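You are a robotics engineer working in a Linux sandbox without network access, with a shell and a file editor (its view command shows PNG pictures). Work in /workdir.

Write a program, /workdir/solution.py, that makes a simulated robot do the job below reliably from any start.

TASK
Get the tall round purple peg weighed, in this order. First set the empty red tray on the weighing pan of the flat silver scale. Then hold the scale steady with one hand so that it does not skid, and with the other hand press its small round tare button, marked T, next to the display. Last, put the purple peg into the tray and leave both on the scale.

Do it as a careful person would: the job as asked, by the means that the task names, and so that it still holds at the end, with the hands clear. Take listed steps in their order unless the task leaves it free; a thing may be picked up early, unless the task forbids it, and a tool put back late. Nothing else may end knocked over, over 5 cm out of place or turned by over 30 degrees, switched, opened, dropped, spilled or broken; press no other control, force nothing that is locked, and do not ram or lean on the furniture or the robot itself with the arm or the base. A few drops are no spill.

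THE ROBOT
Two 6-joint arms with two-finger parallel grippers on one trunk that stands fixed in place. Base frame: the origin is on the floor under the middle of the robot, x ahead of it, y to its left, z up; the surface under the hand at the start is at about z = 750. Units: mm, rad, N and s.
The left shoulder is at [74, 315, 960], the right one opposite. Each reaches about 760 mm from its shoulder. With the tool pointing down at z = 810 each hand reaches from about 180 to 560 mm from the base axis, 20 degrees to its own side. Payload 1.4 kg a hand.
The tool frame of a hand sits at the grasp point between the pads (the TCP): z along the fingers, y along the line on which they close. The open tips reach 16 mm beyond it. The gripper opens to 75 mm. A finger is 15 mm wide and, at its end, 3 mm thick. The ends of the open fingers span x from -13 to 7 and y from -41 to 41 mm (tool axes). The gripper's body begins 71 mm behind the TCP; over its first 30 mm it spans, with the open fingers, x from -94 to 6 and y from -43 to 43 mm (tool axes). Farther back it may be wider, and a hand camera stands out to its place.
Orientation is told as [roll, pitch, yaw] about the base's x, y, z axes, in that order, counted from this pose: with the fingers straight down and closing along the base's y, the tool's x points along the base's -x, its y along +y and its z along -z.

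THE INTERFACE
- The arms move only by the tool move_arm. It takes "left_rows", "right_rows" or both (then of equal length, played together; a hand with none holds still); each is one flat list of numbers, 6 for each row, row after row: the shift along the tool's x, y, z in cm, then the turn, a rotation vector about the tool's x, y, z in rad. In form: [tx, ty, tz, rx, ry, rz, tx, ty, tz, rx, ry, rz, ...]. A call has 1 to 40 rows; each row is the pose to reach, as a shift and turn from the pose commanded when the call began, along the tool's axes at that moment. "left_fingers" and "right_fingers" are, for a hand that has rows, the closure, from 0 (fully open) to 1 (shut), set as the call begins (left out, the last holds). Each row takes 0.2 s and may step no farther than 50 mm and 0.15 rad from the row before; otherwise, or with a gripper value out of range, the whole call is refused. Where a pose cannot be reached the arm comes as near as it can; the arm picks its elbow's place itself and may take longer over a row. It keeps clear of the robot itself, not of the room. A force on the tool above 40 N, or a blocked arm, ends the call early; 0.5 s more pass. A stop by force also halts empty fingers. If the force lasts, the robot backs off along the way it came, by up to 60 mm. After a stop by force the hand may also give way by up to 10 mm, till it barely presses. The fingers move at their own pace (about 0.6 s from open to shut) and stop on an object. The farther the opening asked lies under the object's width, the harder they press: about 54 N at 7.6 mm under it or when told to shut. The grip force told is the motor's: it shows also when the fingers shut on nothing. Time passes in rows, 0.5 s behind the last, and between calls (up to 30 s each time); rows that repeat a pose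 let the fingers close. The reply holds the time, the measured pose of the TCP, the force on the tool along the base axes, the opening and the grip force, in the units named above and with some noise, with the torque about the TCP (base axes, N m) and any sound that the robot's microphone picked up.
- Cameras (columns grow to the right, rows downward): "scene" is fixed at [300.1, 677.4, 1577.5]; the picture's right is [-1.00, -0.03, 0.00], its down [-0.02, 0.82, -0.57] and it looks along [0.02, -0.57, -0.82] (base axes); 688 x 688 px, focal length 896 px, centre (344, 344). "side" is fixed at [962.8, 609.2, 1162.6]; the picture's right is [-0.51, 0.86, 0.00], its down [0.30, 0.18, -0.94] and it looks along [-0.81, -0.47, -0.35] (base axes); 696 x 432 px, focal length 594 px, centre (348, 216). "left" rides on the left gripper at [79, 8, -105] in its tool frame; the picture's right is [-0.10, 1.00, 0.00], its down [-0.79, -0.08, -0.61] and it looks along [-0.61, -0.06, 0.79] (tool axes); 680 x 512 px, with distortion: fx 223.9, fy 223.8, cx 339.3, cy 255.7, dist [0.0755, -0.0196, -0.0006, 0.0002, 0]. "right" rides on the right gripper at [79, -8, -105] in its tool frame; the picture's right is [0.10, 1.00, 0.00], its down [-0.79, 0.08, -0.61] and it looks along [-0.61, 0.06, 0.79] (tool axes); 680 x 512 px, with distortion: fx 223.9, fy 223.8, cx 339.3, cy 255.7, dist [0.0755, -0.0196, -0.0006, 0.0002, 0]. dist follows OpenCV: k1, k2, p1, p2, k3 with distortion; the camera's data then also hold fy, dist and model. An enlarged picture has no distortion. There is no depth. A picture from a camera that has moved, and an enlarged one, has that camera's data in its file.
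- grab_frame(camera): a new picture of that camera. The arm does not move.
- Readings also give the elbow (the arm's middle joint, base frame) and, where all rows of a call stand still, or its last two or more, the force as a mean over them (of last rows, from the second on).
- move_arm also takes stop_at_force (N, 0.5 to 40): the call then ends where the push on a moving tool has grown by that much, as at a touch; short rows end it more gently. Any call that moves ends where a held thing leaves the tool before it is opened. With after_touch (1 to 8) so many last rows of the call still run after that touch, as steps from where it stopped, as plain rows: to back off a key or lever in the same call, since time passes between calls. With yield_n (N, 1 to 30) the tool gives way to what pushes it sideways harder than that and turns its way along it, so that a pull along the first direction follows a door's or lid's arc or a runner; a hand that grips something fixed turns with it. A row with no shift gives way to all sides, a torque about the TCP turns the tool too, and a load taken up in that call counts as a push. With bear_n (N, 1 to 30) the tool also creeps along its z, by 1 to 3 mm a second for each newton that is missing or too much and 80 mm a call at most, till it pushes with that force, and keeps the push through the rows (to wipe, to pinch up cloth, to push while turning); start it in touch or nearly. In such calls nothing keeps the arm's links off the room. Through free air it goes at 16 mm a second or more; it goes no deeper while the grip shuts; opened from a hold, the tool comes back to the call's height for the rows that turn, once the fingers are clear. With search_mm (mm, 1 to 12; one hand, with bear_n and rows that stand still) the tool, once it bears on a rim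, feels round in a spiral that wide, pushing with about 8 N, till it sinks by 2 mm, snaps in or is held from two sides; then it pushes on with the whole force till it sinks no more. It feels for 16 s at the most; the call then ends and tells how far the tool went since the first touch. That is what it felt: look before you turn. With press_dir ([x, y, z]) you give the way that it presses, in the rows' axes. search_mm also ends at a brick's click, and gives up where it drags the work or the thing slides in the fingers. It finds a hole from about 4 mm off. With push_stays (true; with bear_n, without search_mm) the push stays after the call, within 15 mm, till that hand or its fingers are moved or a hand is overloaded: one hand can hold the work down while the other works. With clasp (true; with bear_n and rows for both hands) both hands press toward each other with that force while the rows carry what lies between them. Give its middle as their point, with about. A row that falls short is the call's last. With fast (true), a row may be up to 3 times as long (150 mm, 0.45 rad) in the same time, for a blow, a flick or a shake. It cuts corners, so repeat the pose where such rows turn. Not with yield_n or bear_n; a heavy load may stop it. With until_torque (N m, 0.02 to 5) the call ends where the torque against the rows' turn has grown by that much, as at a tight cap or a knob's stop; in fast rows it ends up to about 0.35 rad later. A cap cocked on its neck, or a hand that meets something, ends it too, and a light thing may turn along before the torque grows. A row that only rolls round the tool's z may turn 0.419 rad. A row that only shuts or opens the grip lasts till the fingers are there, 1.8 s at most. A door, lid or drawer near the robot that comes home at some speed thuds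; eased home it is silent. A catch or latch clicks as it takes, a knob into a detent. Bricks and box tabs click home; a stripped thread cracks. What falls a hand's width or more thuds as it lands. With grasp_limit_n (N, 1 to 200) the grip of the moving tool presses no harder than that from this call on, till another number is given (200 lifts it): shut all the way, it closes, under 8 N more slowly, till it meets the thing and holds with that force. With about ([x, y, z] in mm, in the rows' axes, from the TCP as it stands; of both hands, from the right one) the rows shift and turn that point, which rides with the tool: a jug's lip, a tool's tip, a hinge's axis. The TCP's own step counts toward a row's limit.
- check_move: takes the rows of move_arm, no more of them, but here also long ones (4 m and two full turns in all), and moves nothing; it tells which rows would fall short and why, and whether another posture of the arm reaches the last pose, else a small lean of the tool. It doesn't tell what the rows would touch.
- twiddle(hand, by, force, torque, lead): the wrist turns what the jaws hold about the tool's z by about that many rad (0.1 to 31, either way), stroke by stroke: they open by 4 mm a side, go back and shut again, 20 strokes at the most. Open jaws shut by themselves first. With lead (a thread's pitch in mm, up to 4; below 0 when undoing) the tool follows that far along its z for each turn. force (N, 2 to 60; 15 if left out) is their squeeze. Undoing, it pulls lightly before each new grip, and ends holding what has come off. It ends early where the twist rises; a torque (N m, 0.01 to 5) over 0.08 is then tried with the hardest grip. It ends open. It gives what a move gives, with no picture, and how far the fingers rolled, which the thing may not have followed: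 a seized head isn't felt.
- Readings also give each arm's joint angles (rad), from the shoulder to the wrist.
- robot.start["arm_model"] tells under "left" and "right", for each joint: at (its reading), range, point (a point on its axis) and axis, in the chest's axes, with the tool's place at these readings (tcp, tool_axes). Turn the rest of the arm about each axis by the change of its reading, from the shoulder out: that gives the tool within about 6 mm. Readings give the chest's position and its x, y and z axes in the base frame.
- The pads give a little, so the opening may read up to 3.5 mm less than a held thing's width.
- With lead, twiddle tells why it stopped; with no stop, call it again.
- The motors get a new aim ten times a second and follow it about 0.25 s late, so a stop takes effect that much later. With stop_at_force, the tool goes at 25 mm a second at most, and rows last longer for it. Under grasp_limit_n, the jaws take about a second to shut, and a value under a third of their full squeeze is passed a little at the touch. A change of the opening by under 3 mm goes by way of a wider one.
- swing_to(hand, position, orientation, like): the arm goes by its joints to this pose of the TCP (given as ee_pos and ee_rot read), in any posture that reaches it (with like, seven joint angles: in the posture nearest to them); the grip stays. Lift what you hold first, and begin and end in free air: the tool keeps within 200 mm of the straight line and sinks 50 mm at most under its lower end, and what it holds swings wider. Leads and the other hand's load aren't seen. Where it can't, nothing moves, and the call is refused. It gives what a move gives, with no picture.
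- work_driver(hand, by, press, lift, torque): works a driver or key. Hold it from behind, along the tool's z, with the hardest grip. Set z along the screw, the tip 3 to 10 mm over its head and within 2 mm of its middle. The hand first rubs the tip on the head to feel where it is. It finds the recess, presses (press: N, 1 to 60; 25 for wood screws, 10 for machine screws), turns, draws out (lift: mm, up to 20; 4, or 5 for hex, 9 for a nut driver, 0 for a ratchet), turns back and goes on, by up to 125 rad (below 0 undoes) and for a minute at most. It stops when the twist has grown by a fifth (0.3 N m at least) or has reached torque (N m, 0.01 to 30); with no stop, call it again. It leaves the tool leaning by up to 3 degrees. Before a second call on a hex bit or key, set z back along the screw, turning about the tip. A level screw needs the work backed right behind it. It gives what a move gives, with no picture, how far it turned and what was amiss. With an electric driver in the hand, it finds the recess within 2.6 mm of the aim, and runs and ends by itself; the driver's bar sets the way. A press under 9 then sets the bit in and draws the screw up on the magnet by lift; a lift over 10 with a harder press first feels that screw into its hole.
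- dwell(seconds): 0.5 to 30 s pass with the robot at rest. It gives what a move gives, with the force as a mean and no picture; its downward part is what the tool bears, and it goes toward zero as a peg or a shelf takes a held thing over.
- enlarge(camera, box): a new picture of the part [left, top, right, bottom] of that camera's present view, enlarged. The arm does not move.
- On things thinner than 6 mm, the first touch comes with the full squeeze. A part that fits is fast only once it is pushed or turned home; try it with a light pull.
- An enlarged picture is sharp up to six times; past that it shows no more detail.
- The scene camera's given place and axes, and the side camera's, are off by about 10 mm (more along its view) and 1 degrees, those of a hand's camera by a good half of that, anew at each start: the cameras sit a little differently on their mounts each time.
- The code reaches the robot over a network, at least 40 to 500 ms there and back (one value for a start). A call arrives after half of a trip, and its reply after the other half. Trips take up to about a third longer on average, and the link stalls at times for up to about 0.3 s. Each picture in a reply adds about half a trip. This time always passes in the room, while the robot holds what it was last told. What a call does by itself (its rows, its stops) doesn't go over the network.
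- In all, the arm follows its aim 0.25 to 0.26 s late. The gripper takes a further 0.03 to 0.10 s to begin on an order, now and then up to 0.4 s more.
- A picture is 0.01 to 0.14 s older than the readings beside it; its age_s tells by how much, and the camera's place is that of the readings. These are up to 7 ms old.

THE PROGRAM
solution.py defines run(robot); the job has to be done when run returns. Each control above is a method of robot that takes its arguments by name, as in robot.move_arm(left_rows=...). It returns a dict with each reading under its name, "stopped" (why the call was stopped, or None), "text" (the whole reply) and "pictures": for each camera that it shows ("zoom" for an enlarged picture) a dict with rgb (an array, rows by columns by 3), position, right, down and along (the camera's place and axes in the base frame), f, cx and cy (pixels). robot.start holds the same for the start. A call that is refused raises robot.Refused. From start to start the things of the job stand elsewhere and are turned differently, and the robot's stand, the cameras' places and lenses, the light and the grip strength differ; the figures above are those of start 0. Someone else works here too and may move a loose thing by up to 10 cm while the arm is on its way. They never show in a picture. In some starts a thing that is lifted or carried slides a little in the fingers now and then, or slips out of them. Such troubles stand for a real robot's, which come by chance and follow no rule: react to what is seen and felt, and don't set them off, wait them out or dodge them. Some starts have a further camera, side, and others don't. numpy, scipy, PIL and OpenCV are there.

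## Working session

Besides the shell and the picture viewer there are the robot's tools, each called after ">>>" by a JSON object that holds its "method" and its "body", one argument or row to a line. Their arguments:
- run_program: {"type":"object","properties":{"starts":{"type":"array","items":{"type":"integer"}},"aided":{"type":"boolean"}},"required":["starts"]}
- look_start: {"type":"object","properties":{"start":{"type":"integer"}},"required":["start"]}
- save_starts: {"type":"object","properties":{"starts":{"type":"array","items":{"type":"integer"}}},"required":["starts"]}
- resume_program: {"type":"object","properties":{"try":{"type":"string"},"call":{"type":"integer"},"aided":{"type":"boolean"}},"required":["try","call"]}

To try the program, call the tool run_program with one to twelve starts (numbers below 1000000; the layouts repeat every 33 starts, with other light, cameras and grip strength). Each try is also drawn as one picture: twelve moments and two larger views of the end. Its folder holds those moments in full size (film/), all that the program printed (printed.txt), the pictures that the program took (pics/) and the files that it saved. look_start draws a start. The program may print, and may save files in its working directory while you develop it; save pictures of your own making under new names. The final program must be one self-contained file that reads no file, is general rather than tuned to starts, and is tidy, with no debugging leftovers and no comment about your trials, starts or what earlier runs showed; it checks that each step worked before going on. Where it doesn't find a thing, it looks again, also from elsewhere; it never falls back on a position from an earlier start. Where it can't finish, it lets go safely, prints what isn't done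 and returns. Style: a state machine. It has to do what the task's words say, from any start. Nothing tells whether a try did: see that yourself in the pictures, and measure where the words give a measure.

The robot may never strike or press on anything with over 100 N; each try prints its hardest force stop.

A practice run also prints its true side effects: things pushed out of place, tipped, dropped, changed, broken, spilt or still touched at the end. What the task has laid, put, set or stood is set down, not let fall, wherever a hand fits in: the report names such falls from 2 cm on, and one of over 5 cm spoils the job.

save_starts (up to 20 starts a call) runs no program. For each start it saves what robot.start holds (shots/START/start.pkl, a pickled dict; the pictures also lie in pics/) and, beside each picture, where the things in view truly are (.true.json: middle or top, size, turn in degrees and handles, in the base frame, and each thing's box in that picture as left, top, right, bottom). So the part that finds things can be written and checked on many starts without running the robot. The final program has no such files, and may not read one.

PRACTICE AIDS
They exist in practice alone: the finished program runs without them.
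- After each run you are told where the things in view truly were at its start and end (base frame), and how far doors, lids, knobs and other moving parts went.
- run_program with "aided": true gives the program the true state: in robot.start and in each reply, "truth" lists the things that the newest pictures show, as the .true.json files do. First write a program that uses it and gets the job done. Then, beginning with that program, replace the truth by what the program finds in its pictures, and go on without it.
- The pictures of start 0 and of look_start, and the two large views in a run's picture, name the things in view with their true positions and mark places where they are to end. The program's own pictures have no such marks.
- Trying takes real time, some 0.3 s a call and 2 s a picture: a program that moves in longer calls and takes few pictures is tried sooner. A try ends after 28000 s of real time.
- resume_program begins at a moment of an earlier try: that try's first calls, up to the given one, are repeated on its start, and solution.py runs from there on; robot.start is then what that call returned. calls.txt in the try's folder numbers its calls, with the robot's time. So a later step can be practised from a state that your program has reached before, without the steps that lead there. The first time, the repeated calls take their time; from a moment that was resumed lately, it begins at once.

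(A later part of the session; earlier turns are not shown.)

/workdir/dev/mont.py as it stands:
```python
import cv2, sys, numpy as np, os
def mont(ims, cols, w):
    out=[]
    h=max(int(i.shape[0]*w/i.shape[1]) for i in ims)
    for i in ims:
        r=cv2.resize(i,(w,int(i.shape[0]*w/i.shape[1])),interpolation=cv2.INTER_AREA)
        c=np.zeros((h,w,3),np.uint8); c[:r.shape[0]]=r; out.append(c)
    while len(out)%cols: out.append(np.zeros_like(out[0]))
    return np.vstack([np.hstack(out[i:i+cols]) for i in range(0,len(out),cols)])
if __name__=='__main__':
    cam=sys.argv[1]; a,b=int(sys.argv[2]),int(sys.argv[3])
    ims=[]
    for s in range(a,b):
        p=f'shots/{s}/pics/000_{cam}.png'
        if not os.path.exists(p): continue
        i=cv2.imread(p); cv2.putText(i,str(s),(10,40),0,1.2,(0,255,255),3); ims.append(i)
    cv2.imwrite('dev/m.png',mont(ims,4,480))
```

View /workdir/runs/003_start0/film.png

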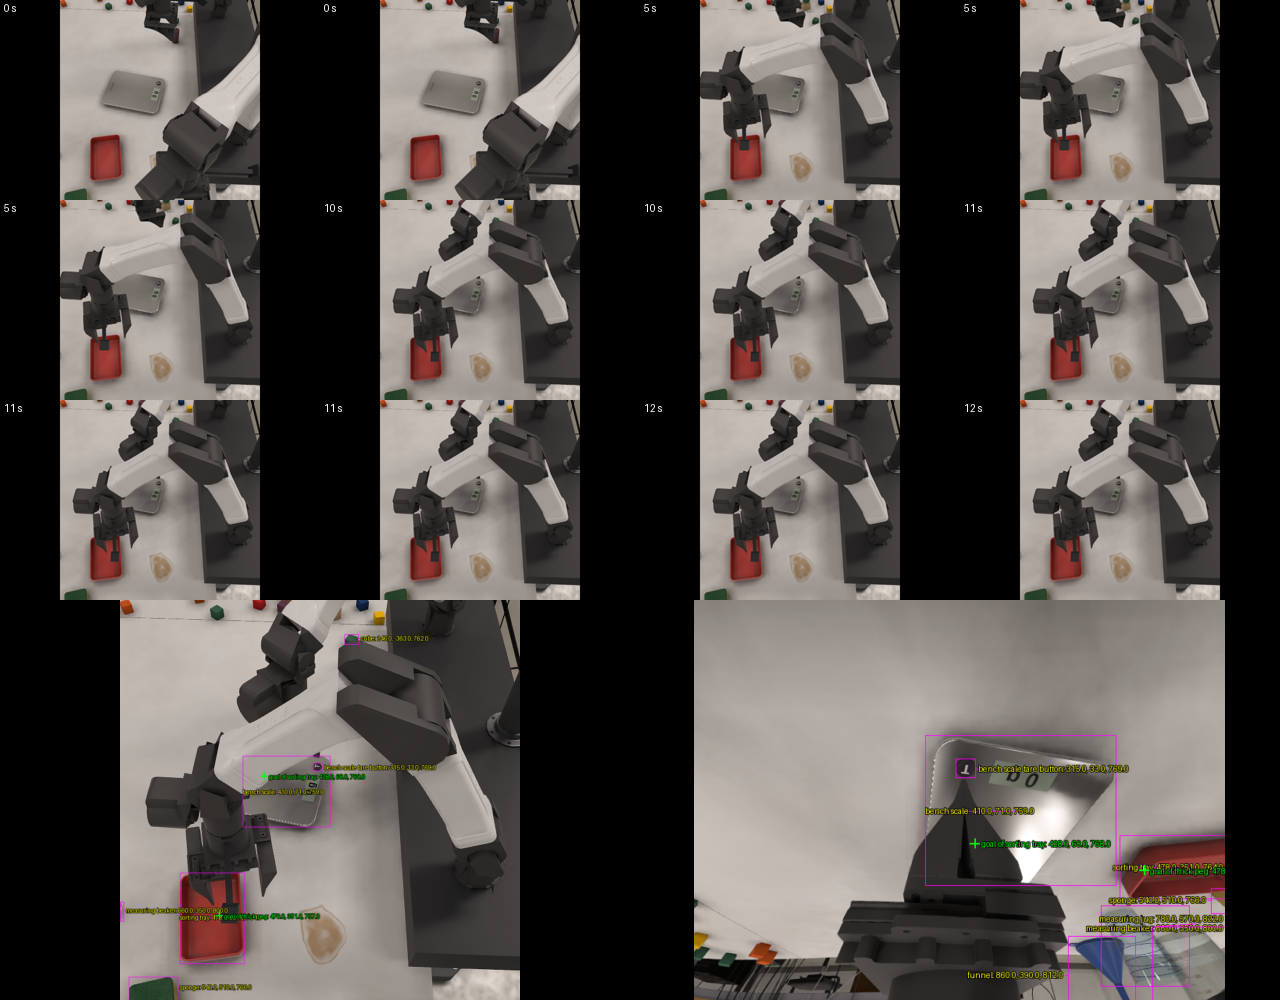

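View /workdir/runs/003_start0/pics/006_zoom.png

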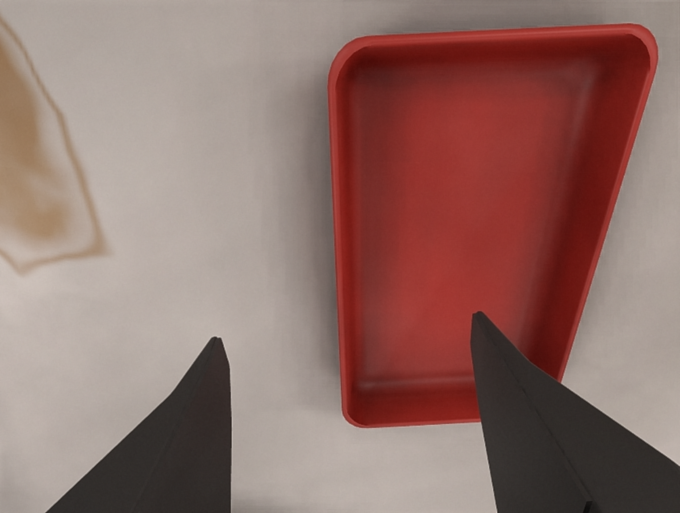

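View /workdir/runs/003_start0/pics/009_zoom.png

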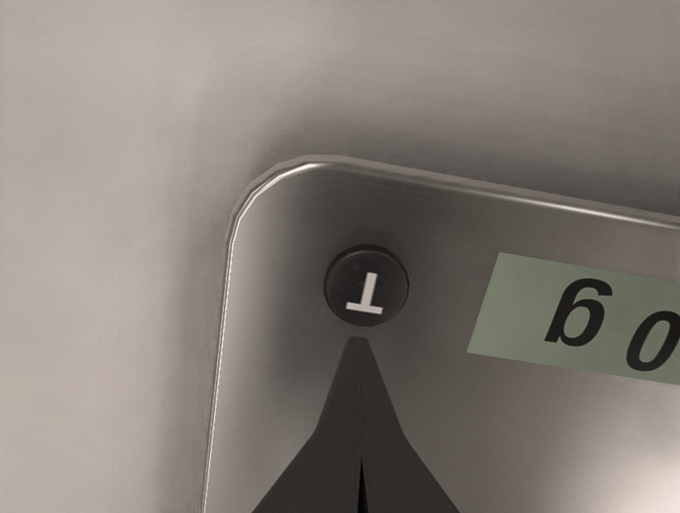

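```bash
cd /workdir; cat > solution.py <<'E'
import numpy as np, pickle, time
from scipy.spatial.transform import Rotation as Rot
R0=np.diag([-1.,1.,-1.])
def rot(rpy): return Rot.from_euler('xyz',rpy).as_matrix()@R0
def Rz(a): return Rot.from_euler('z',a).as_matrix()
def Rx(a): return Rot.from_euler('x',a).as_matrix()
LOG=[]
def run(robot):
    S={'r':robot.start}
    cmd={h:(np.array(robot.start[h+'_ee_pos']),rot(robot.start[h+'_ee_rot'])) for h in('left','right')}
    def show(r,tag,h):
        extra=[l for l in r['text'].split('\n') if not l.startswith(('left','right','chest','time'))]
        print('==',tag,'|',r[h+'_ee_pos'],r[h+'_ee_rot'],'F',r[h+'_force'],'w',r[h+'_grip_width'],r[h+'_grasp_force'],r['stopped'],extra)
        S['r']=r
    def pic(tag,cam,box=None):
        r=robot.enlarge(camera=cam,box=box) if box else robot.grab_frame(camera=cam)
        LOG.append((tag,cam,box,list(r['pictures'].values())[0],S['r'],r.get('truth')))
    def rows(h,p,R,v=30):
        p0,Ra=cmd[h]
        d=Ra.T@(np.array(p,float)-p0); w=Rot.from_matrix(Ra.T@R).as_rotvec()
        n=int(max(np.linalg.norm(d)/v,np.linalg.norm(w)/0.12))+1
        return [float(x) for i in range(1,n+1) for x in list(d*i/n/10)+list(w*i/n)]
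    def go(h,p,R,v=30,**k):
        r=robot.move_arm(**{h+'_rows':rows(h,p,R,v)},**k)
        cmd[h]=(np.array(p,float),R); show(r,f'{h} {np.round(p)} {k}',h); return r
    def still(h,n,**k):
        r=robot.move_arm(**{h+'_rows':[0.]*6*n},**k); show(r,f'{h} still {k}',h); return r
    T={t['name']:t for t in robot.start['truth']}
    tr,sc,pg=T['sorting tray'],T['bench scale'],T['thick peg']
    Z=np.array([0,0,1.])
    sy=np.radians(sc['yaw']); ty=np.radians((tr['yaw']+110)%180-110)
    def SP(x,y,z): return Rz(sy)@[x,y,0]+[*sc['centre'][:2],z]
    RR=Rz(sy+np.pi/2)@R0
    go('right',SP(110,-86,900),RR); pic('r_scale','right')
    R=Rz(ty)@R0
    g=np.array([*tr['centre'][:2],772])-48.5*R[:,1]
    go('left',g+130*Z,R); pic('l_tray_hi','left')
    go('left',g+55*Z,R); pic('l_tray','left')
    go('left',g,R,10); pic('l_tray_lo','left')
    still('left',4,left_fingers=1); pic('l_tray_grip','left')
    go('left',g+45*Z,R,10); pic('l_tray_lift','left'); pic('l_tray_lift','side')
    R=Rz(sy)@R0; g=SP(0,18-48.5,772+18)
    go('right',SP(200,-86,900),RR)
    go('left',g+27*Z,R,20); pic('l_over','left'); pic('over','right')
    go('left',g-6*Z,R,5); pic('l_set','left'); pic('set','right')
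    still('left',4,left_fingers=0.5); 
    go('left',g+80*Z,R,15); pic('l_after','left')
    RL=Rz(sy+np.pi/2)@Rx(-0.3)@R0
    hp=SP(-60,-84,768)
    go('left',hp+110*Z,RL,left_fingers=1); pic('l_hold_hi','left')
    go('left',hp-45*RL[:,2],RL); pic('l_hold','left')
    go('left',hp-18*RL[:,2],RL,8); pic('l_hold_lo','left')
    still('left',10,bear_n=8,push_stays=True); pic('l_held','left')
    RP=Rz(sy+np.pi/2)@Rx(0.3)@R0
    bp=SP(55,-86,771)
    print(robot.check_move(right_rows=rows('right',bp-18*RP[:,2],RP))['text'])
    go('right',bp-60*RP[:,2],RP,right_fingers=1); pic('r_btn','right'); pic('r_btn','right',[240,100,540,325]); pic('r_btn','side'); pic('r_btn','scene')
    go('right',bp-22*RP[:,2],RP,8); pic('r_btn_lo','right',[240,100,540,325])
    still('right',8,bear_n=5); pic('r_btn_in','right',[240,100,540,325]); show(S['r'],'left now','left')
    r=robot.move_arm(right_rows=[0,0,-2,0,0,0,0,0,-4,0,0,0,0,0,-6,0,0,0]); show(r,'up','right'); pic('r_btn_up','right',[240,100,540,325]); show(S['r'],'left now','left')
    r=robot.move_arm(left_rows=[0,0,-2,0,0,0,0,0,-4,0,0,0,0,0,-8,0,0,0]); show(r,'up','left'); pic('l_up','right',[240,100,540,325])
    for h in cmd: cmd[h]=(np.array(r[h+'_ee_pos']),rot(r[h+'_ee_rot']))
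    go('left',[300,300,900],R0)
    R=Rz(0.3)@R0; g=np.array([*pg['centre'][:2],795])
    go('right',g+110*Z,R,right_fingers=0); pic('r_peg_hi','right')
    go('right',g+55*Z,R); pic('r_peg','right')
    go('right',g,R,10); pic('r_peg_lo','right')
    still('right',4,right_fingers=1); pic('r_peg_grip','right')
    go('right',g+65*Z,R,10); pic('r_peg_lift','right')
    g=SP(0,18,795+21); R=RR
    go('right',g+44*Z,R,20); pic('r_peg_over','right')
    go('right',g-6*Z,R,5); pic('r_peg_set','right')
    still('right',4,right_fingers=0)
    go('right',g+90*Z,R,15); pic('r_end','right')
    go('right',SP(110,-86,900),RR); pic('r_end2','right'); pic('end','scene'); pic('end','side')
    pickle.dump(LOG,open('log.pkl','wb'))
E
```

```text
(no output)
```

>>> {"method": "run_program", "body": {
  "starts": [0],
  "aided": true
}}

```text
start 0: the program ran to its end; ended at 73 s after 67 calls; force stops 0; side effects: none; picture: runs/004_start0/film.png
truly, at the start (base frame, mm): sorting tray middle [478.0, 351.0, 764.0], turned -80.0 degrees; bench scale pan top [428.0, 68.0, 768.0], turned -101.0 degrees; bench scale middle [410.0, 71.0, 759.0], turned -101.0 degrees; bench scale tare button middle [315.0, 33.0, 769.0], slid to -0.0 (shut 0.0, open 2.0); thick peg middle [247.0, -231.0, 785.0], turned 160.0 degrees; dial middle [220.0, 670.0, 798.0], turned to 0.0 degrees (shut 0.0, open 355.0); kitchen timer middle [220.0, 670.0, 767.0], turned -80.0 degrees; cube middle [246.0, -363.0, 762.0], turned -26.0 degrees; small spray bottle middle [520.0, 670.0, 862.0], turned -70.0 degrees; sponge middle [540.0, 510.0, 766.0]
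truly, at the end (base frame, mm): sorting tray middle [433.0, 67.0, 782.0], turned -98.0 degrees; bench scale pan top [428.0, 68.0, 768.0], turned -101.0 degrees; bench scale middle [410.0, 71.0, 759.0], turned -101.0 degrees; bench scale tare button middle [315.0, 33.0, 769.0], slid to -0.0 (shut 0.0, open 2.0); thick peg middle [413.0, 35.0, 807.0], turned 136.0 degrees; cube middle [246.0, -363.0, 762.0], turned -26.0 degrees; sponge middle [540.0, 510.0, 766.0]; measuring beaker middle [660.0, 350.0, 800.0], turned -90.0 degrees; kitchen timer middle [220.0, 670.0, 767.0], turned -80.0 degrees; small spray bottle middle [520.0, 670.0, 862.0], turned -70.0 degrees; plain wooden block middle [295.0, -477.0, 767.0], turned -63.0 degrees; cube middle [295.0, -483.0, 797.0], turned -44.0 degrees; cube middle [175.0, -460.0, 762.0], turned -82.0 degrees
truly, parts that move: bench scale tare button slides from 0 (shut) to 2 (open) mm: -0 at the start, -0 to 1.8 on the way, -0 at the end; dial turns from 0 (shut) to 355 (open) degrees: 0 at the start, 0 to 0 on the way, 0 at the end
0.203] F [7.0, -2.3, -0.4] w 0.0 39.3 None []
== left [342. 159. 811.] {} | [343.3, 157.5, 815.3] [-0.295, -0.007, -0.194] F [1.5, -1.9, 1.7] w 0.0 38.7 None []
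== left [340. 151. 785.] {} | [343.1, 151.5, 788.9] [-0.295, -0.01, -0.195] F [-0.4, 0.9, 1.1] w 0.0 38.9 None []
== left still {'bear_n': 8, 'push_stays': True} | [342.5, 150.2, 783.8] [-0.295, -0.007, -0.194] F [-1.5, 3.0, 9.3] w 0.0 39.1 None []
every row is in reach
== right [312.  16. 828.] {'right_fingers': 1} | [311.7, 11.9, 829.7] [0.289, -0.002, -0.188] F [-4.4, -6.5, 1.2] w 0.0 42.0 None []
== right [314.  27. 792.] {} | [313.7, 24.4, 793.6] [0.297, 0.0, -0.188] F [-5.7, -4.2, 1.9] w 0.0 41.7 None []
== right still {'bear_n': 5} | [313.9, 26.6, 784.9] [0.291, 0.003, -0.189] F [-4.1, -5.9, 5.9] w 0.0 41.6 None ['heard: click']
== left now | [342.6, 150.2, 783.8] [-0.295, -0.007, -0.192] F [-0.6, 3.3, 9.4] w 0.0 38.8 None ['heard: click']
== up | [310.5, 15.6, 828.1] [0.291, 0.0, -0.188] F [0.5, 0.9, -2.4] w 0.0 41.7 None []
== left now | [342.5, 150.1, 783.8] [-0.295, -0.007, -0.192] F [-0.8, 4.1, 9.9] w 0.0 39.5 None []
== up | [342.0, 169.2, 840.4] [-0.292, 0.01, -0.192] F [1.7, -0.5, -1.6] w 0.0 38.7 None []
== left [300 300 900] {} | [303.8, 298.7, 902.4] [-0.014, -0.014, -0.002] F [3.8, -0.5, 0.8] w 0.0 39.2 None []
== right [ 247. -231.  905.] {'right_fingers': 0} | [250.5, -229.8, 906.0] [0.01, -0.009, 0.299] F [3.4, 2.1, -0.4] w 74.9 0.0 None []
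== right [ 247. -231.  850.] {} | [250.3, -229.4, 854.5] [0.011, -0.016, 0.299] F [0.5, 1.0, 3.0] w 74.9 0.0 None []
== right [ 247. -231.  795.] {} | [249.2, -228.9, 798.9] [0.01, -0.012, 0.298] F [-0.1, 0.7, 2.1] w 74.9 0.0 None []
== right still {'right_fingers': 1} | [249.2, -229.9, 798.6] [0.011, -0.009, 0.3] F [1.4, -0.2, 1.6] w 26.6 53.6 None []
== right [ 247. -231.  860.] {} | [244.7, -232.7, 858.6] [0.01, 0.005, 0.3] F [-0.2, 1.0, -2.2] w 26.6 54.3 None []
== right [428.  68. 860.] {} | [412.8, 38.2, 865.8] [0.014, -0.005, -0.152] F [-4.9, -4.1, 0.2] w 26.5 53.4 None []
== right [428.  68. 810.] {} | [412.8, 39.5, 823.0] [0.015, -0.007, -0.152] F [-0.2, -1.0, 3.0] w 26.5 54.1 None []
== right still {'right_fingers': 0} | [413.3, 39.4, 819.0] [0.017, -0.007, -0.152] F [-4.3, -3.4, -0.4] w 75.1 0.1 None []
== right [428.  68. 906.] {} | [411.2, 37.1, 873.9] [0.014, -0.005, -0.152] F [-2.1, -1.9, -0.9] w 75.1 0.0 None []
== right [305. -21. 900.] {} | [292.8, -54.1, 863.8] [0.014, -0.003, -0.154] F [5.8, 3.3, 0.4] w 75.1 0.1 None []
```

```bash
cd /workdir; head -20 runs/004_start0/printed.txt; cat > dev/showlog.py <<'E'
import pickle,sys,cv2
sys.path.insert(0,'dev')
from mont import mont
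L=pickle.load(open(sys.argv[1]+'/log.pkl','rb'))
a,b=int(sys.argv[2]),int(sys.argv[3])
ims=[]
for i,e in list(enumerate(L))[a:b]:
    im=e[3]['rgb'][...,::-1].copy(); cv2.putText(im,f'{i} {e[0]} {e[1]}',(10,30),0,1,(0,255,255),2); ims.append(im)
cv2.imwrite('dev/m.png',mont(ims,4,480))
print(len(L))
E
python3 dev/showlog.py runs/004_start0 0 16; cp dev/m.png dev/m0.png; python3 dev/showlog.py runs/004_start0 16 40; cp dev/m.png dev/m1.png
```

```text
== right [305. -21. 900.] {} | [301.1, -21.5, 902.8] [-0.002, -0.004, -0.178] F [-2.6, -2.4, 0.4] w 75.1 0.0 None []
== left [430. 343. 902.] {} | [427.4, 343.2, 903.2] [-0.002, -0.002, -1.393] F [-4.0, 0.2, 0.1] w 75.1 0.0 None []
== left [430. 343. 827.] {} | [432.5, 343.2, 832.4] [0.012, -0.004, -1.395] F [-0.1, -0.7, 1.9] w 75.1 0.1 None []
== left [430. 343. 772.] {} | [433.2, 342.9, 777.0] [0.012, -0.004, -1.395] F [-0.6, 0.9, 2.5] w 75.1 0.0 None []
== left still {'left_fingers': 1} | [441.6, 344.8, 779.2] [0.042, 0.002, -1.393] F [0.5, 0.9, 2.0] w 2.3 53.5 None []
== left [430. 343. 817.] {} | [425.3, 343.7, 810.4] [-0.023, 0.007, -1.394] F [-1.7, 0.2, -2.6] w 2.2 53.9 None []
== right [ 287. -109.  900.] {} | [287.9, -108.2, 898.6] [-0.01, 0.003, -0.189] F [4.3, 3.0, 1.3] w 75.1 0.1 None []
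== left [380.  77. 817.] {} | [378.0, 77.6, 818.3] [0.0, -0.007, -1.767] F [-6.0, 4.8, 0.7] w 2.2 53.7 None []
== left [380.  77. 784.] {} | [388.2, 74.6, 798.6] [0.043, 0.0, -1.764] F [0.0, 0.2, 5.2] w 2.2 54.1 None []
== left still {'left_fingers': 0.5} | [384.6, 74.8, 791.2] [0.019, -0.005, -1.764] F [0.7, -0.9, 2.3] w 37.3 0.0 None []
== left [380.  77. 870.] {} | [378.6, 80.7, 864.4] [-0.014, 0.014, -1.765] F [-0.4, -0.1, -3.9] w 37.3 0.1 None []
== left [339. 146. 878.] {'left_fingers': 1} | [339.0, 145.8, 876.2] [-0.293, 0.007, -0.203] F [7.0, -2.3, -0.4] w 0.0 39.3 None []
== left [342. 159. 811.] {} | [343.3, 157.5, 815.3] [-0.295, -0.007, -0.194] F [1.5, -1.9, 1.7] w 0.0 38.7 None []
== left [340. 151. 785.] {} | [343.1, 151.5, 788.9] [-0.295, -0.01, -0.195] F [-0.4, 0.9, 1.1] w 0.0 38.9 None []
== left still {'bear_n': 8, 'push_stays': True} | [342.5, 150.2, 783.8] [-0.295, -0.007, -0.194] F [-1.5, 3.0, 9.3] w 0.0 39.1 None []
every row is in reach
== right [312.  16. 828.] {'right_fingers': 1} | [311.7, 11.9, 829.7] [0.289, -0.002, -0.188] F [-4.4, -6.5, 1.2] w 0.0 42.0 None []
== right [314.  27. 792.] {} | [313.7, 24.4, 793.6] [0.297, 0.0, -0.188] F [-5.7, -4.2, 1.9] w 0.0 41.7 None []
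== right still {'bear_n': 5} | [313.9, 26.6, 784.9] [0.291, 0.003, -0.189] F [-4.1, -5.9, 5.9] w 0.0 41.6 None ['heard: click']
== left now | [342.6, 150.2, 783.8] [-0.295, -0.007, -0.192] F [-0.6, 3.3, 9.4] w 0.0 38.8 None ['heard: click']
35
35
```

View /workdir/dev/m0.png

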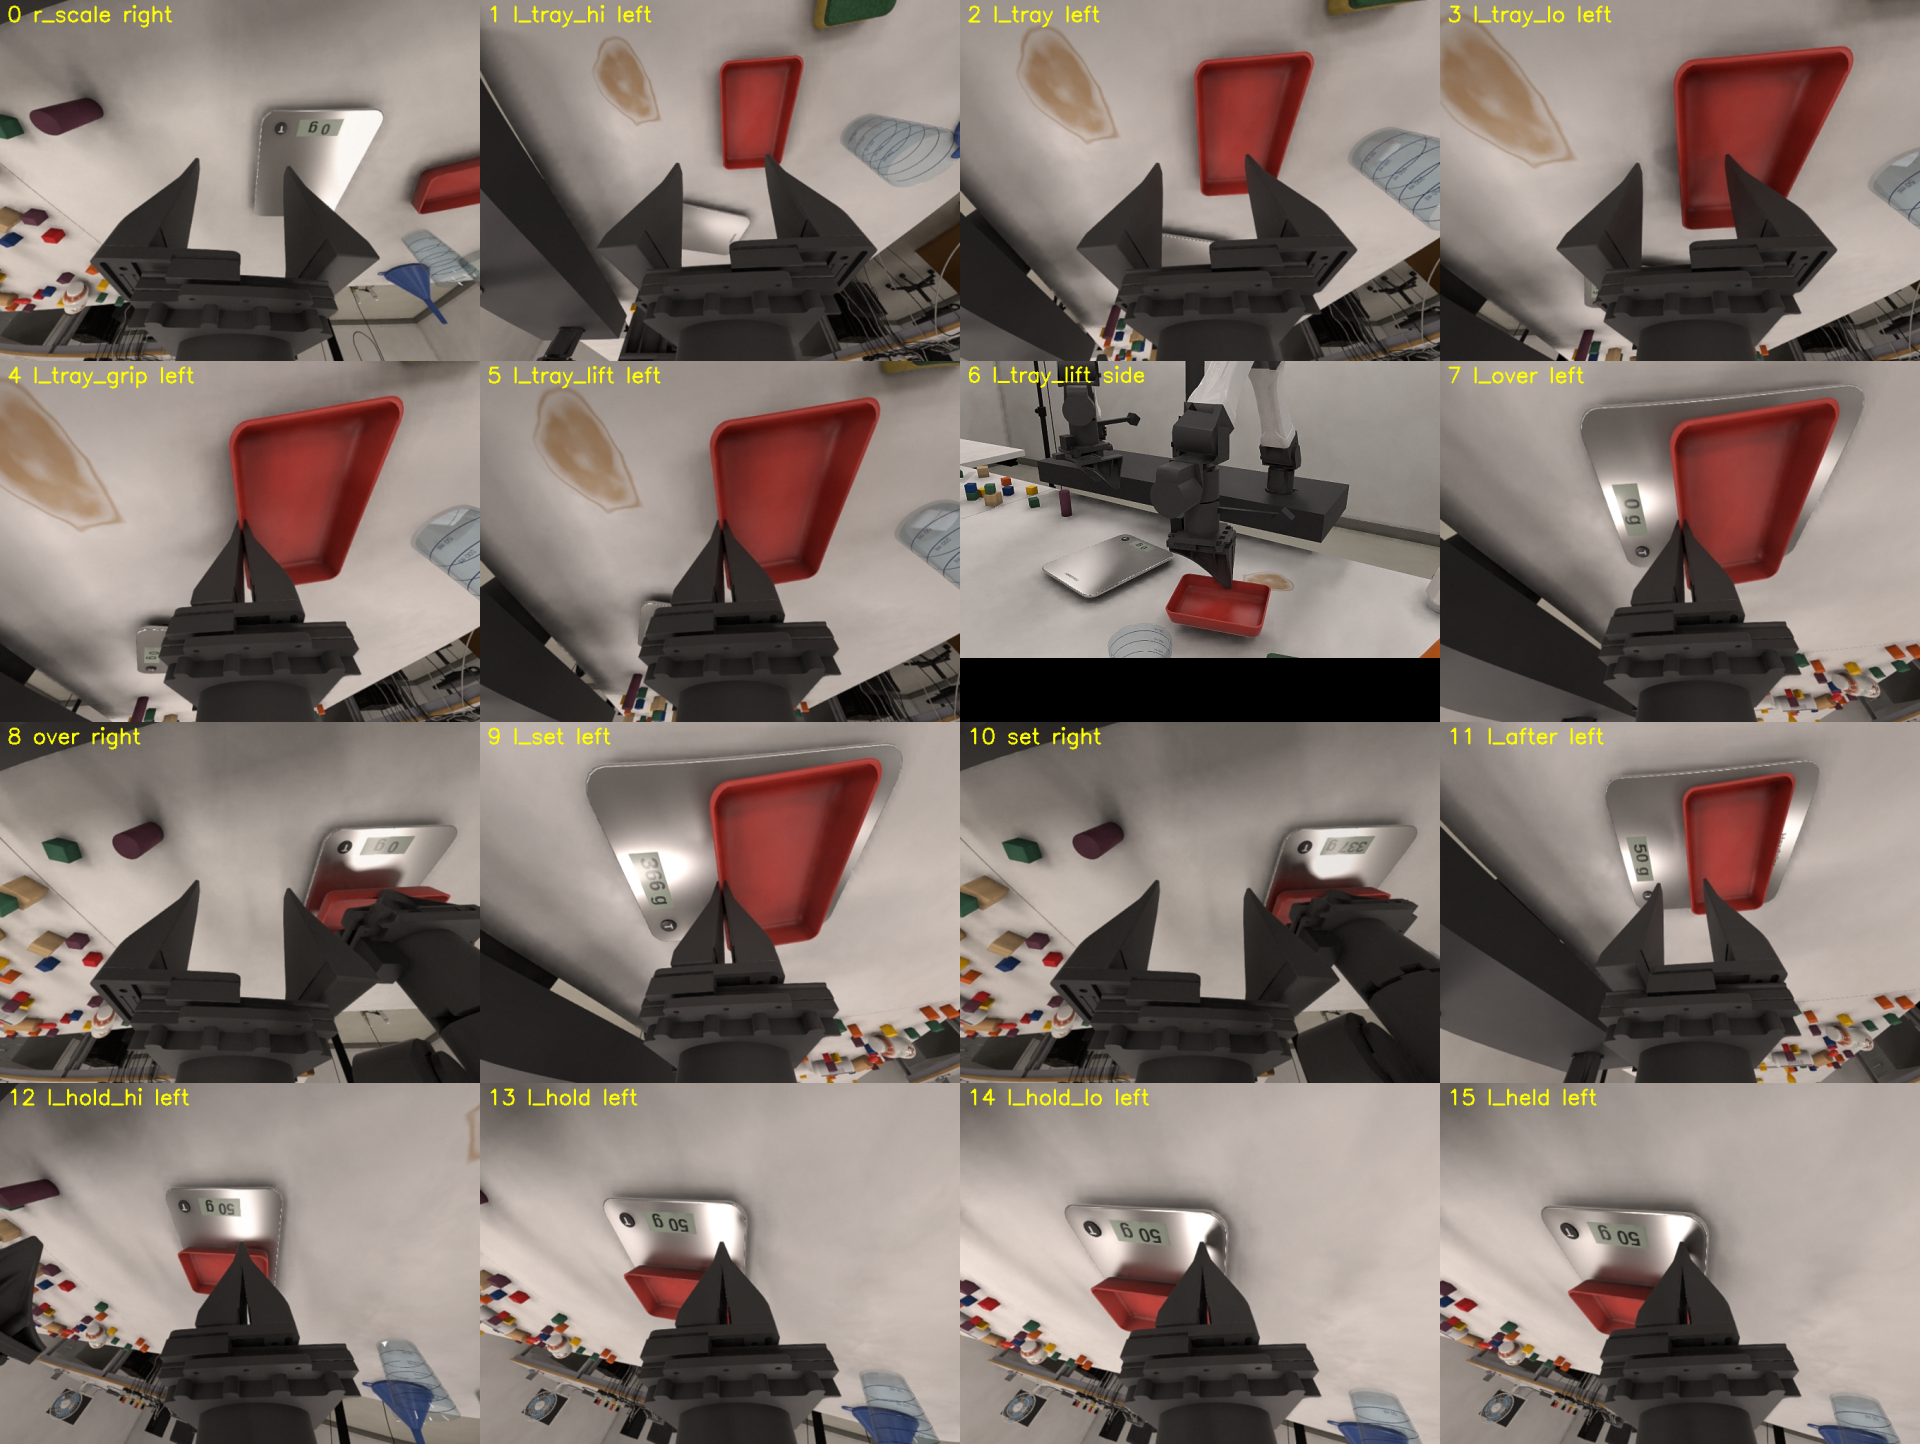

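View /workdir/dev/m1.png

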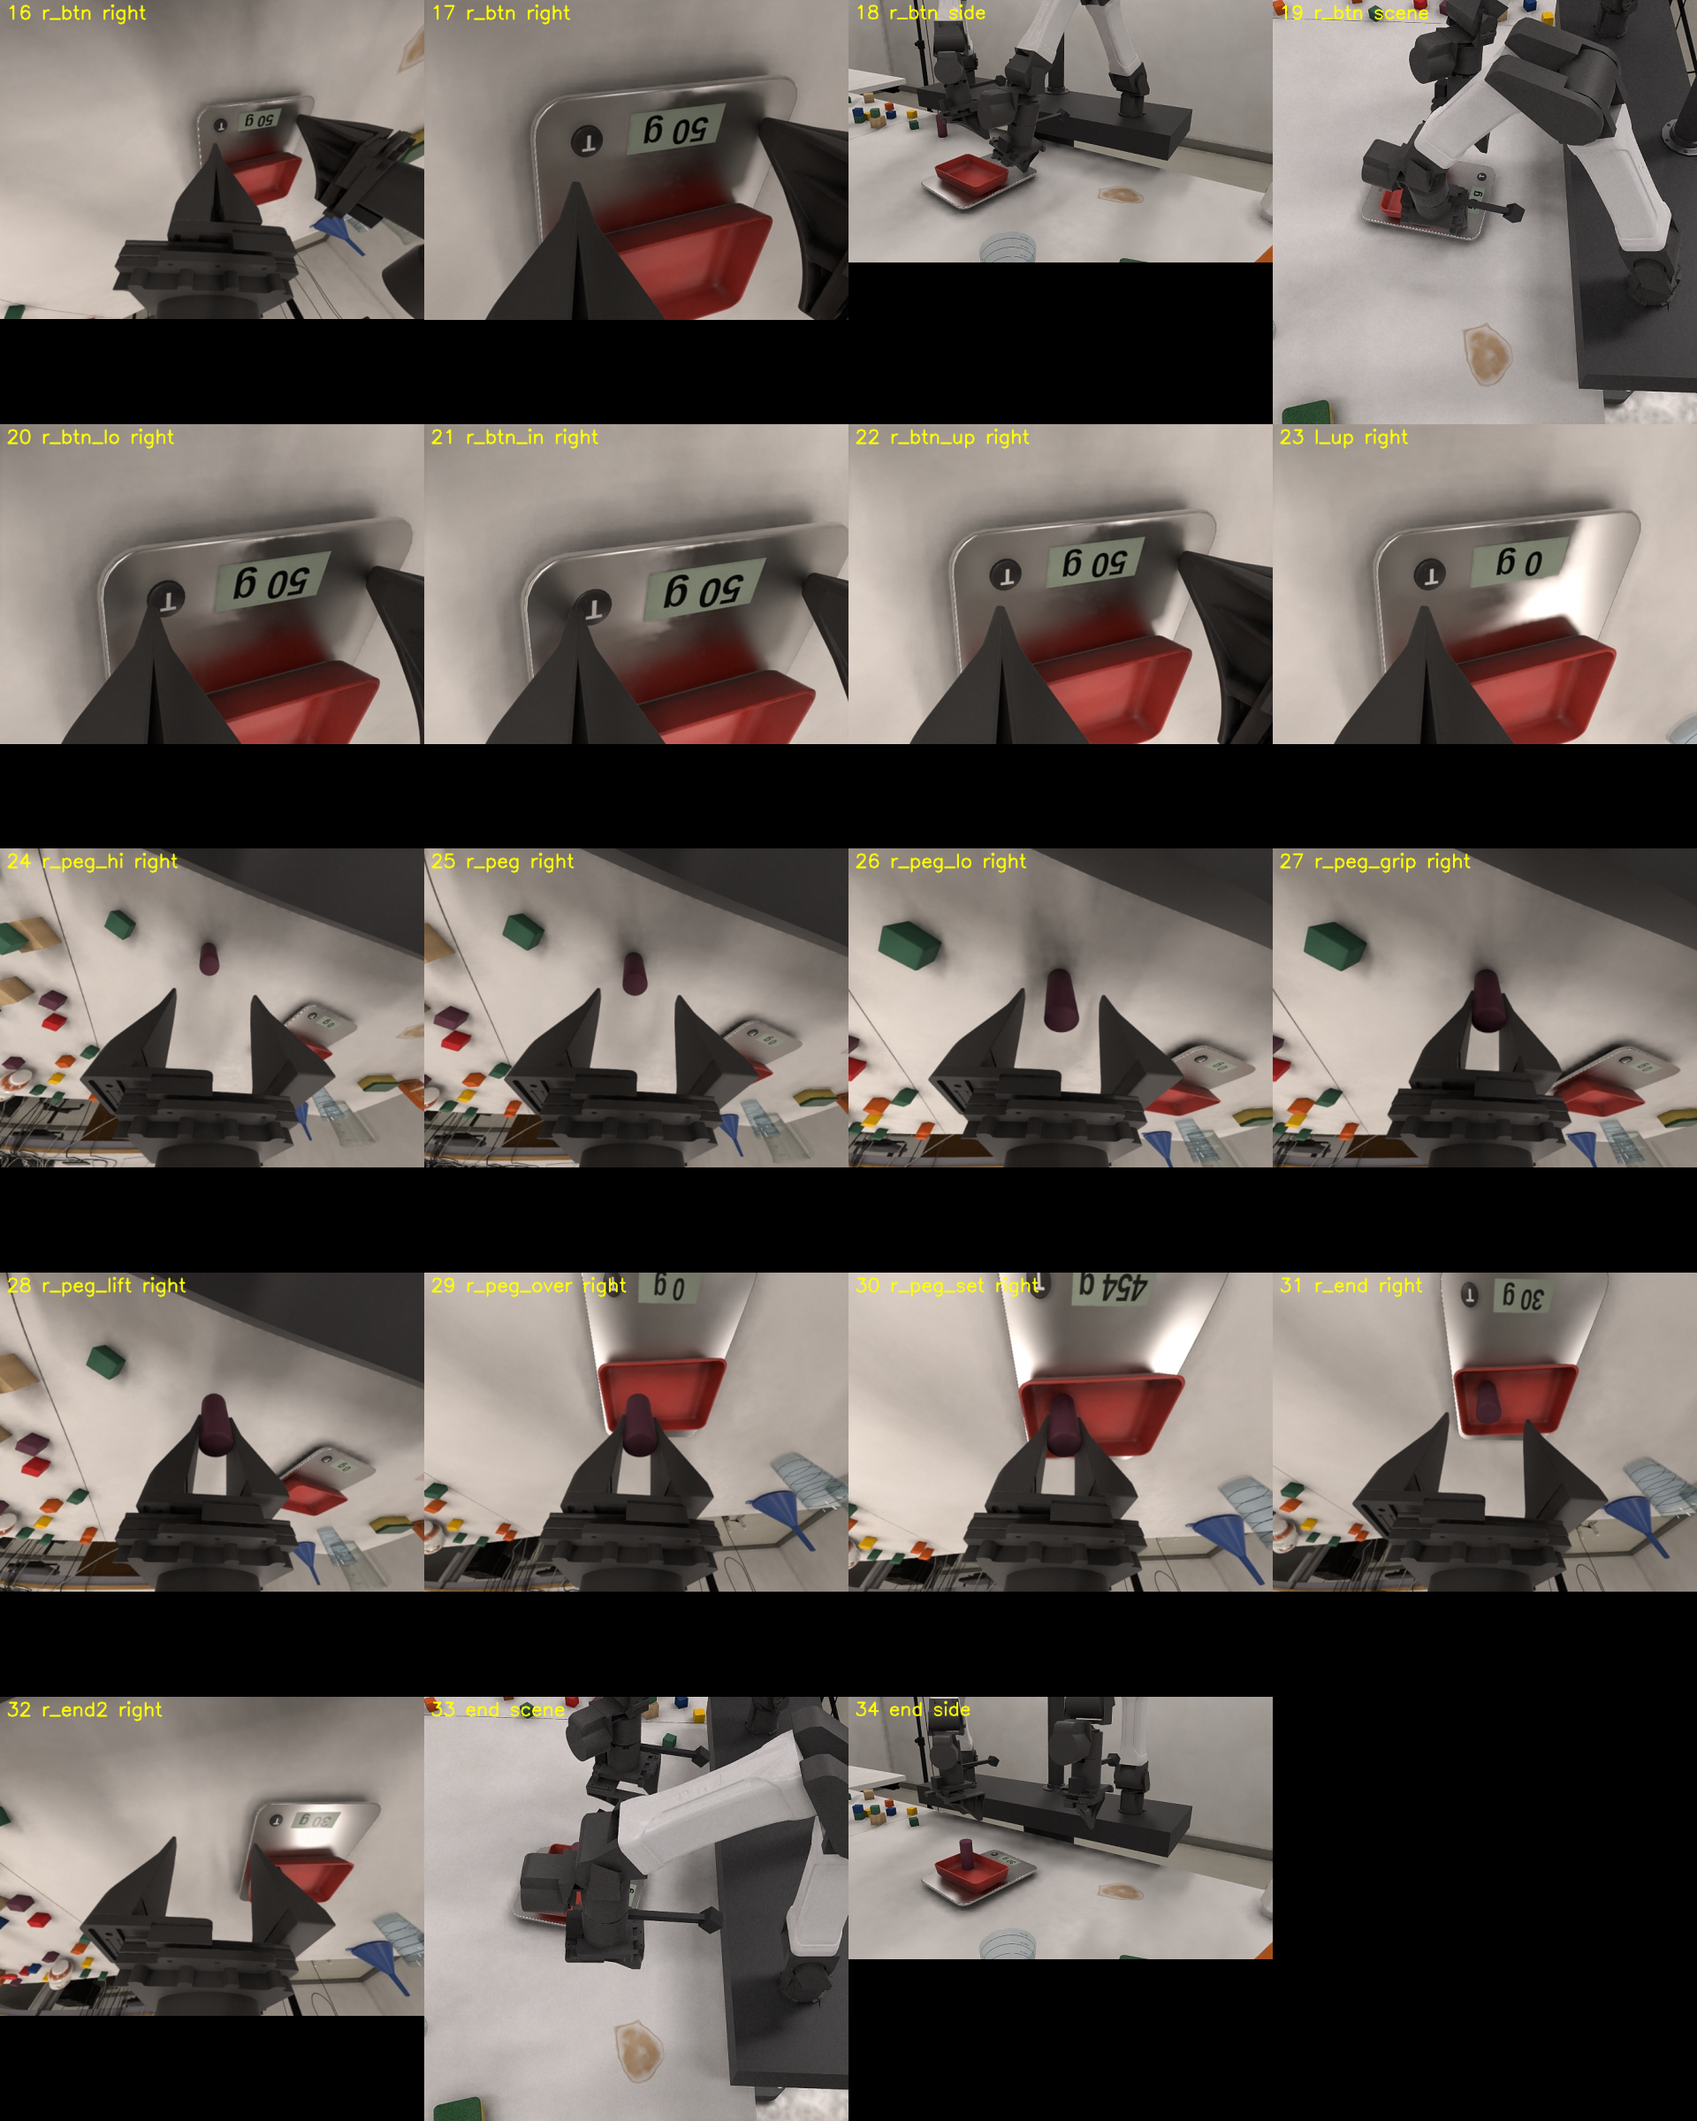

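```bash
cd /workdir; python3 dev/mont.py right 0 16; cp dev/m.png dev/m0.png; cat > dev/common.py <<'E'
import pickle, json, glob, numpy as np, cv2
from scipy.spatial.transform import Rotation as Rot
R0=np.diag([-1.,1.,-1.])
def rot(rpy): return Rot.from_euler('xyz',rpy).as_matrix()@R0
def load(s):
    d=pickle.load(open(f'/workdir/shots/{s}/start.pkl','rb'))
    th={}
    for f in glob.glob(f'/workdir/shots/{s}/pics/*.true.json'):
        for t in json.load(open(f))['things']: th[t['name']]=t
    return d,th
E
cat > dev/t1.py <<'E'
from common import *
np.set_printoptions(precision=3,suppress=True,linewidth=160)
for s in range(0,12):
    d,th=load(s)
    for h in('left','right'):
        p=d['pictures'][h]; R=rot(d[h+'_ee_rot'])
        print(s,h,R.T@(p['position']-d[h+'_ee_pos']),R.T@p['right'],R.T@p['along'],p['f'],p['cx'],p['cy'],p.get('dist'),p['rgb'].shape, d['pictures']['side']['rgb'].shape,d['pictures']['scene']['rgb'].shape,d['pictures']['scene'].get('dist'))
E
cd dev; python3 t1.py
```

```text
0 left [  78.784    7.769 -104.964] [-0.096  0.995  0.001] [-0.609 -0.06   0.791] 223.9 339.3 255.7 [ 0.075 -0.02  -0.001  0.     0.   ] (512, 680, 3) (432, 696, 3) (688, 688, 3) None
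0 right [  79.111   -8.672 -104.921] [0.101 0.995 0.   ] [-0.609  0.062  0.791] 223.9 339.3 255.7 [ 0.075 -0.02  -0.001  0.     0.   ] (512, 680, 3) (432, 696, 3) (688, 688, 3) None
1 left [  79.414    7.155 -104.584] [-0.097  0.995 -0.   ] [-0.608 -0.059  0.791] 223.9 339.3 255.7 [ 0.075 -0.02  -0.001  0.     0.   ] (512, 680, 3) (432, 696, 3) (688, 688, 3) None
1 right [  79.397   -8.13  -105.135] [0.098 0.995 0.001] [-0.607  0.059  0.792] 223.9 339.3 255.7 [ 0.075 -0.02  -0.001  0.     0.   ] (512, 680, 3) (432, 696, 3) (688, 688, 3) None
2 left [  79.7      8.277 -104.643] [-0.097  0.995  0.001] [-0.609 -0.061  0.791] 223.9 339.3 255.7 [ 0.075 -0.02  -0.001  0.     0.   ] (512, 680, 3) (432, 696, 3) (688, 688, 3) None
2 right [  78.824   -6.811 -104.593] [0.099 0.995 0.001] [-0.609  0.06   0.791] 223.9 339.3 255.7 [ 0.075 -0.02  -0.001  0.     0.   ] (512, 680, 3) (432, 696, 3) (688, 688, 3) None
3 left [  79.491    7.924 -104.721] [-0.098  0.995 -0.001] [-0.609 -0.059  0.791] 223.9 339.3 255.7 [ 0.075 -0.02  -0.001  0.     0.   ] (512, 680, 3) (432, 696, 3) (688, 688, 3) None
3 right [  79.671   -7.163 -105.029] [ 0.096  0.995 -0.   ] [-0.609  0.059  0.791] 223.9 339.3 255.7 [ 0.075 -0.02  -0.001  0.     0.   ] (512, 680, 3) (432, 696, 3) (688, 688, 3) None
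4 left [  80.       7.884 -104.701] [-0.098  0.995  0.   ] [-0.608 -0.06   0.792] 223.9 339.3 255.7 [ 0.075 -0.02  -0.001  0.     0.   ] (512, 680, 3) (432, 696, 3) (688, 688, 3) None
4 right [  79.199   -6.361 -105.218] [0.097 0.995 0.   ] [-0.608  0.059  0.792] 223.9 339.3 255.7 [ 0.075 -0.02  -0.001  0.     0.   ] (512, 680, 3) (432, 696, 3) (688, 688, 3) None
5 left [  79.591    7.352 -104.838] [-0.098  0.995 -0.001] [-0.607 -0.059  0.793] 223.9 339.3 255.7 [ 0.075 -0.02  -0.001  0.     0.   ] (512, 680, 3) (432, 696, 3) (688, 688, 3) None
5 right [  79.728   -7.231 -104.95 ] [ 0.098  0.995 -0.001] [-0.607  0.06   0.792] 223.9 339.3 255.7 [ 0.075 -0.02  -0.001  0.     0.   ] (512, 680, 3) (432, 696, 3) (688, 688, 3) None
6 left [  78.576    8.29  -104.602] [-0.098  0.995  0.002] [-0.607 -0.061  0.792] 223.9 339.3 255.7 [ 0.075 -0.02  -0.001  0.     0.   ] (512, 680, 3) (432, 696, 3) (688, 688, 3) None
6 right [  78.218   -8.    -104.612] [0.097 0.995 0.002] [-0.608  0.058  0.792] 223.9 339.3 255.7 [ 0.075 -0.02  -0.001  0.     0.   ] (512, 680, 3) (432, 696, 3) (688, 688, 3) None
7 left [  79.303    7.869 -104.282] [-0.096  0.995  0.001] [-0.61  -0.059  0.79 ] 223.9 339.3 255.7 [ 0.075 -0.02  -0.001  0.     0.   ] (512, 680, 3) (432, 696, 3) (688, 688, 3) None
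7 right [  78.085   -7.154 -104.522] [0.099 0.995 0.001] [-0.608  0.059  0.792] 223.9 339.3 255.7 [ 0.075 -0.02  -0.001  0.     0.   ] (512, 680, 3) (432, 696, 3) (688, 688, 3) None
8 left [  79.682    7.911 -104.667] [-0.097  0.995 -0.001] [-0.607 -0.058  0.793] 223.9 339.3 255.7 [ 0.075 -0.02  -0.001  0.     0.   ] (512, 680, 3) (432, 696, 3) (688, 688, 3) None
8 right [  79.403   -7.17  -104.804] [ 0.098  0.995 -0.002] [-0.607  0.062  0.793] 223.9 339.3 255.7 [ 0.075 -0.02  -0.001  0.     0.   ] (512, 680, 3) (432, 696, 3) (688, 688, 3) None
9 left [  79.39     8.2   -104.959] [-0.097  0.995  0.001] [-0.609 -0.059  0.791] 223.9 339.3 255.7 [ 0.075 -0.02  -0.001  0.     0.   ] (512, 680, 3) (432, 696, 3) (688, 688, 3) None
9 right [  79.041   -6.535 -105.013] [0.098 0.995 0.   ] [-0.609  0.06   0.791] 223.9 339.3 255.7 [ 0.075 -0.02  -0.001  0.     0.   ] (512, 680, 3) (432, 696, 3) (688, 688, 3) None
10 left [  78.8      8.333 -104.644] [-0.096  0.995 -0.   ] [-0.609 -0.059  0.791] 223.9 339.3 255.7 [ 0.075 -0.02  -0.001  0.     0.   ] (512, 680, 3) (432, 696, 3) (688, 688, 3) None
10 right [  78.203   -7.687 -105.126] [0.098 0.995 0.001] [-0.609  0.059  0.791] 223.9 339.3 255.7 [ 0.075 -0.02  -0.001  0.     0.   ] (512, 680, 3) (432, 696, 3) (688, 688, 3) None
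11 left [  79.326    7.35  -104.936] [-0.095  0.995 -0.001] [-0.609 -0.058  0.791] 223.9 339.3 255.7 [ 0.075 -0.02  -0.001  0.     0.   ] (512, 680, 3) (432, 696, 3) (688, 688, 3) None
11 right [  82.049   -8.048 -103.826] [ 0.099  0.995 -0.   ] [-0.61   0.061  0.79 ] 223.9 339.3 255.7 [ 0.075 -0.02  -0.001  0.     0.   ] (512, 680, 3) (432, 696, 3) (688, 688, 3) None
```

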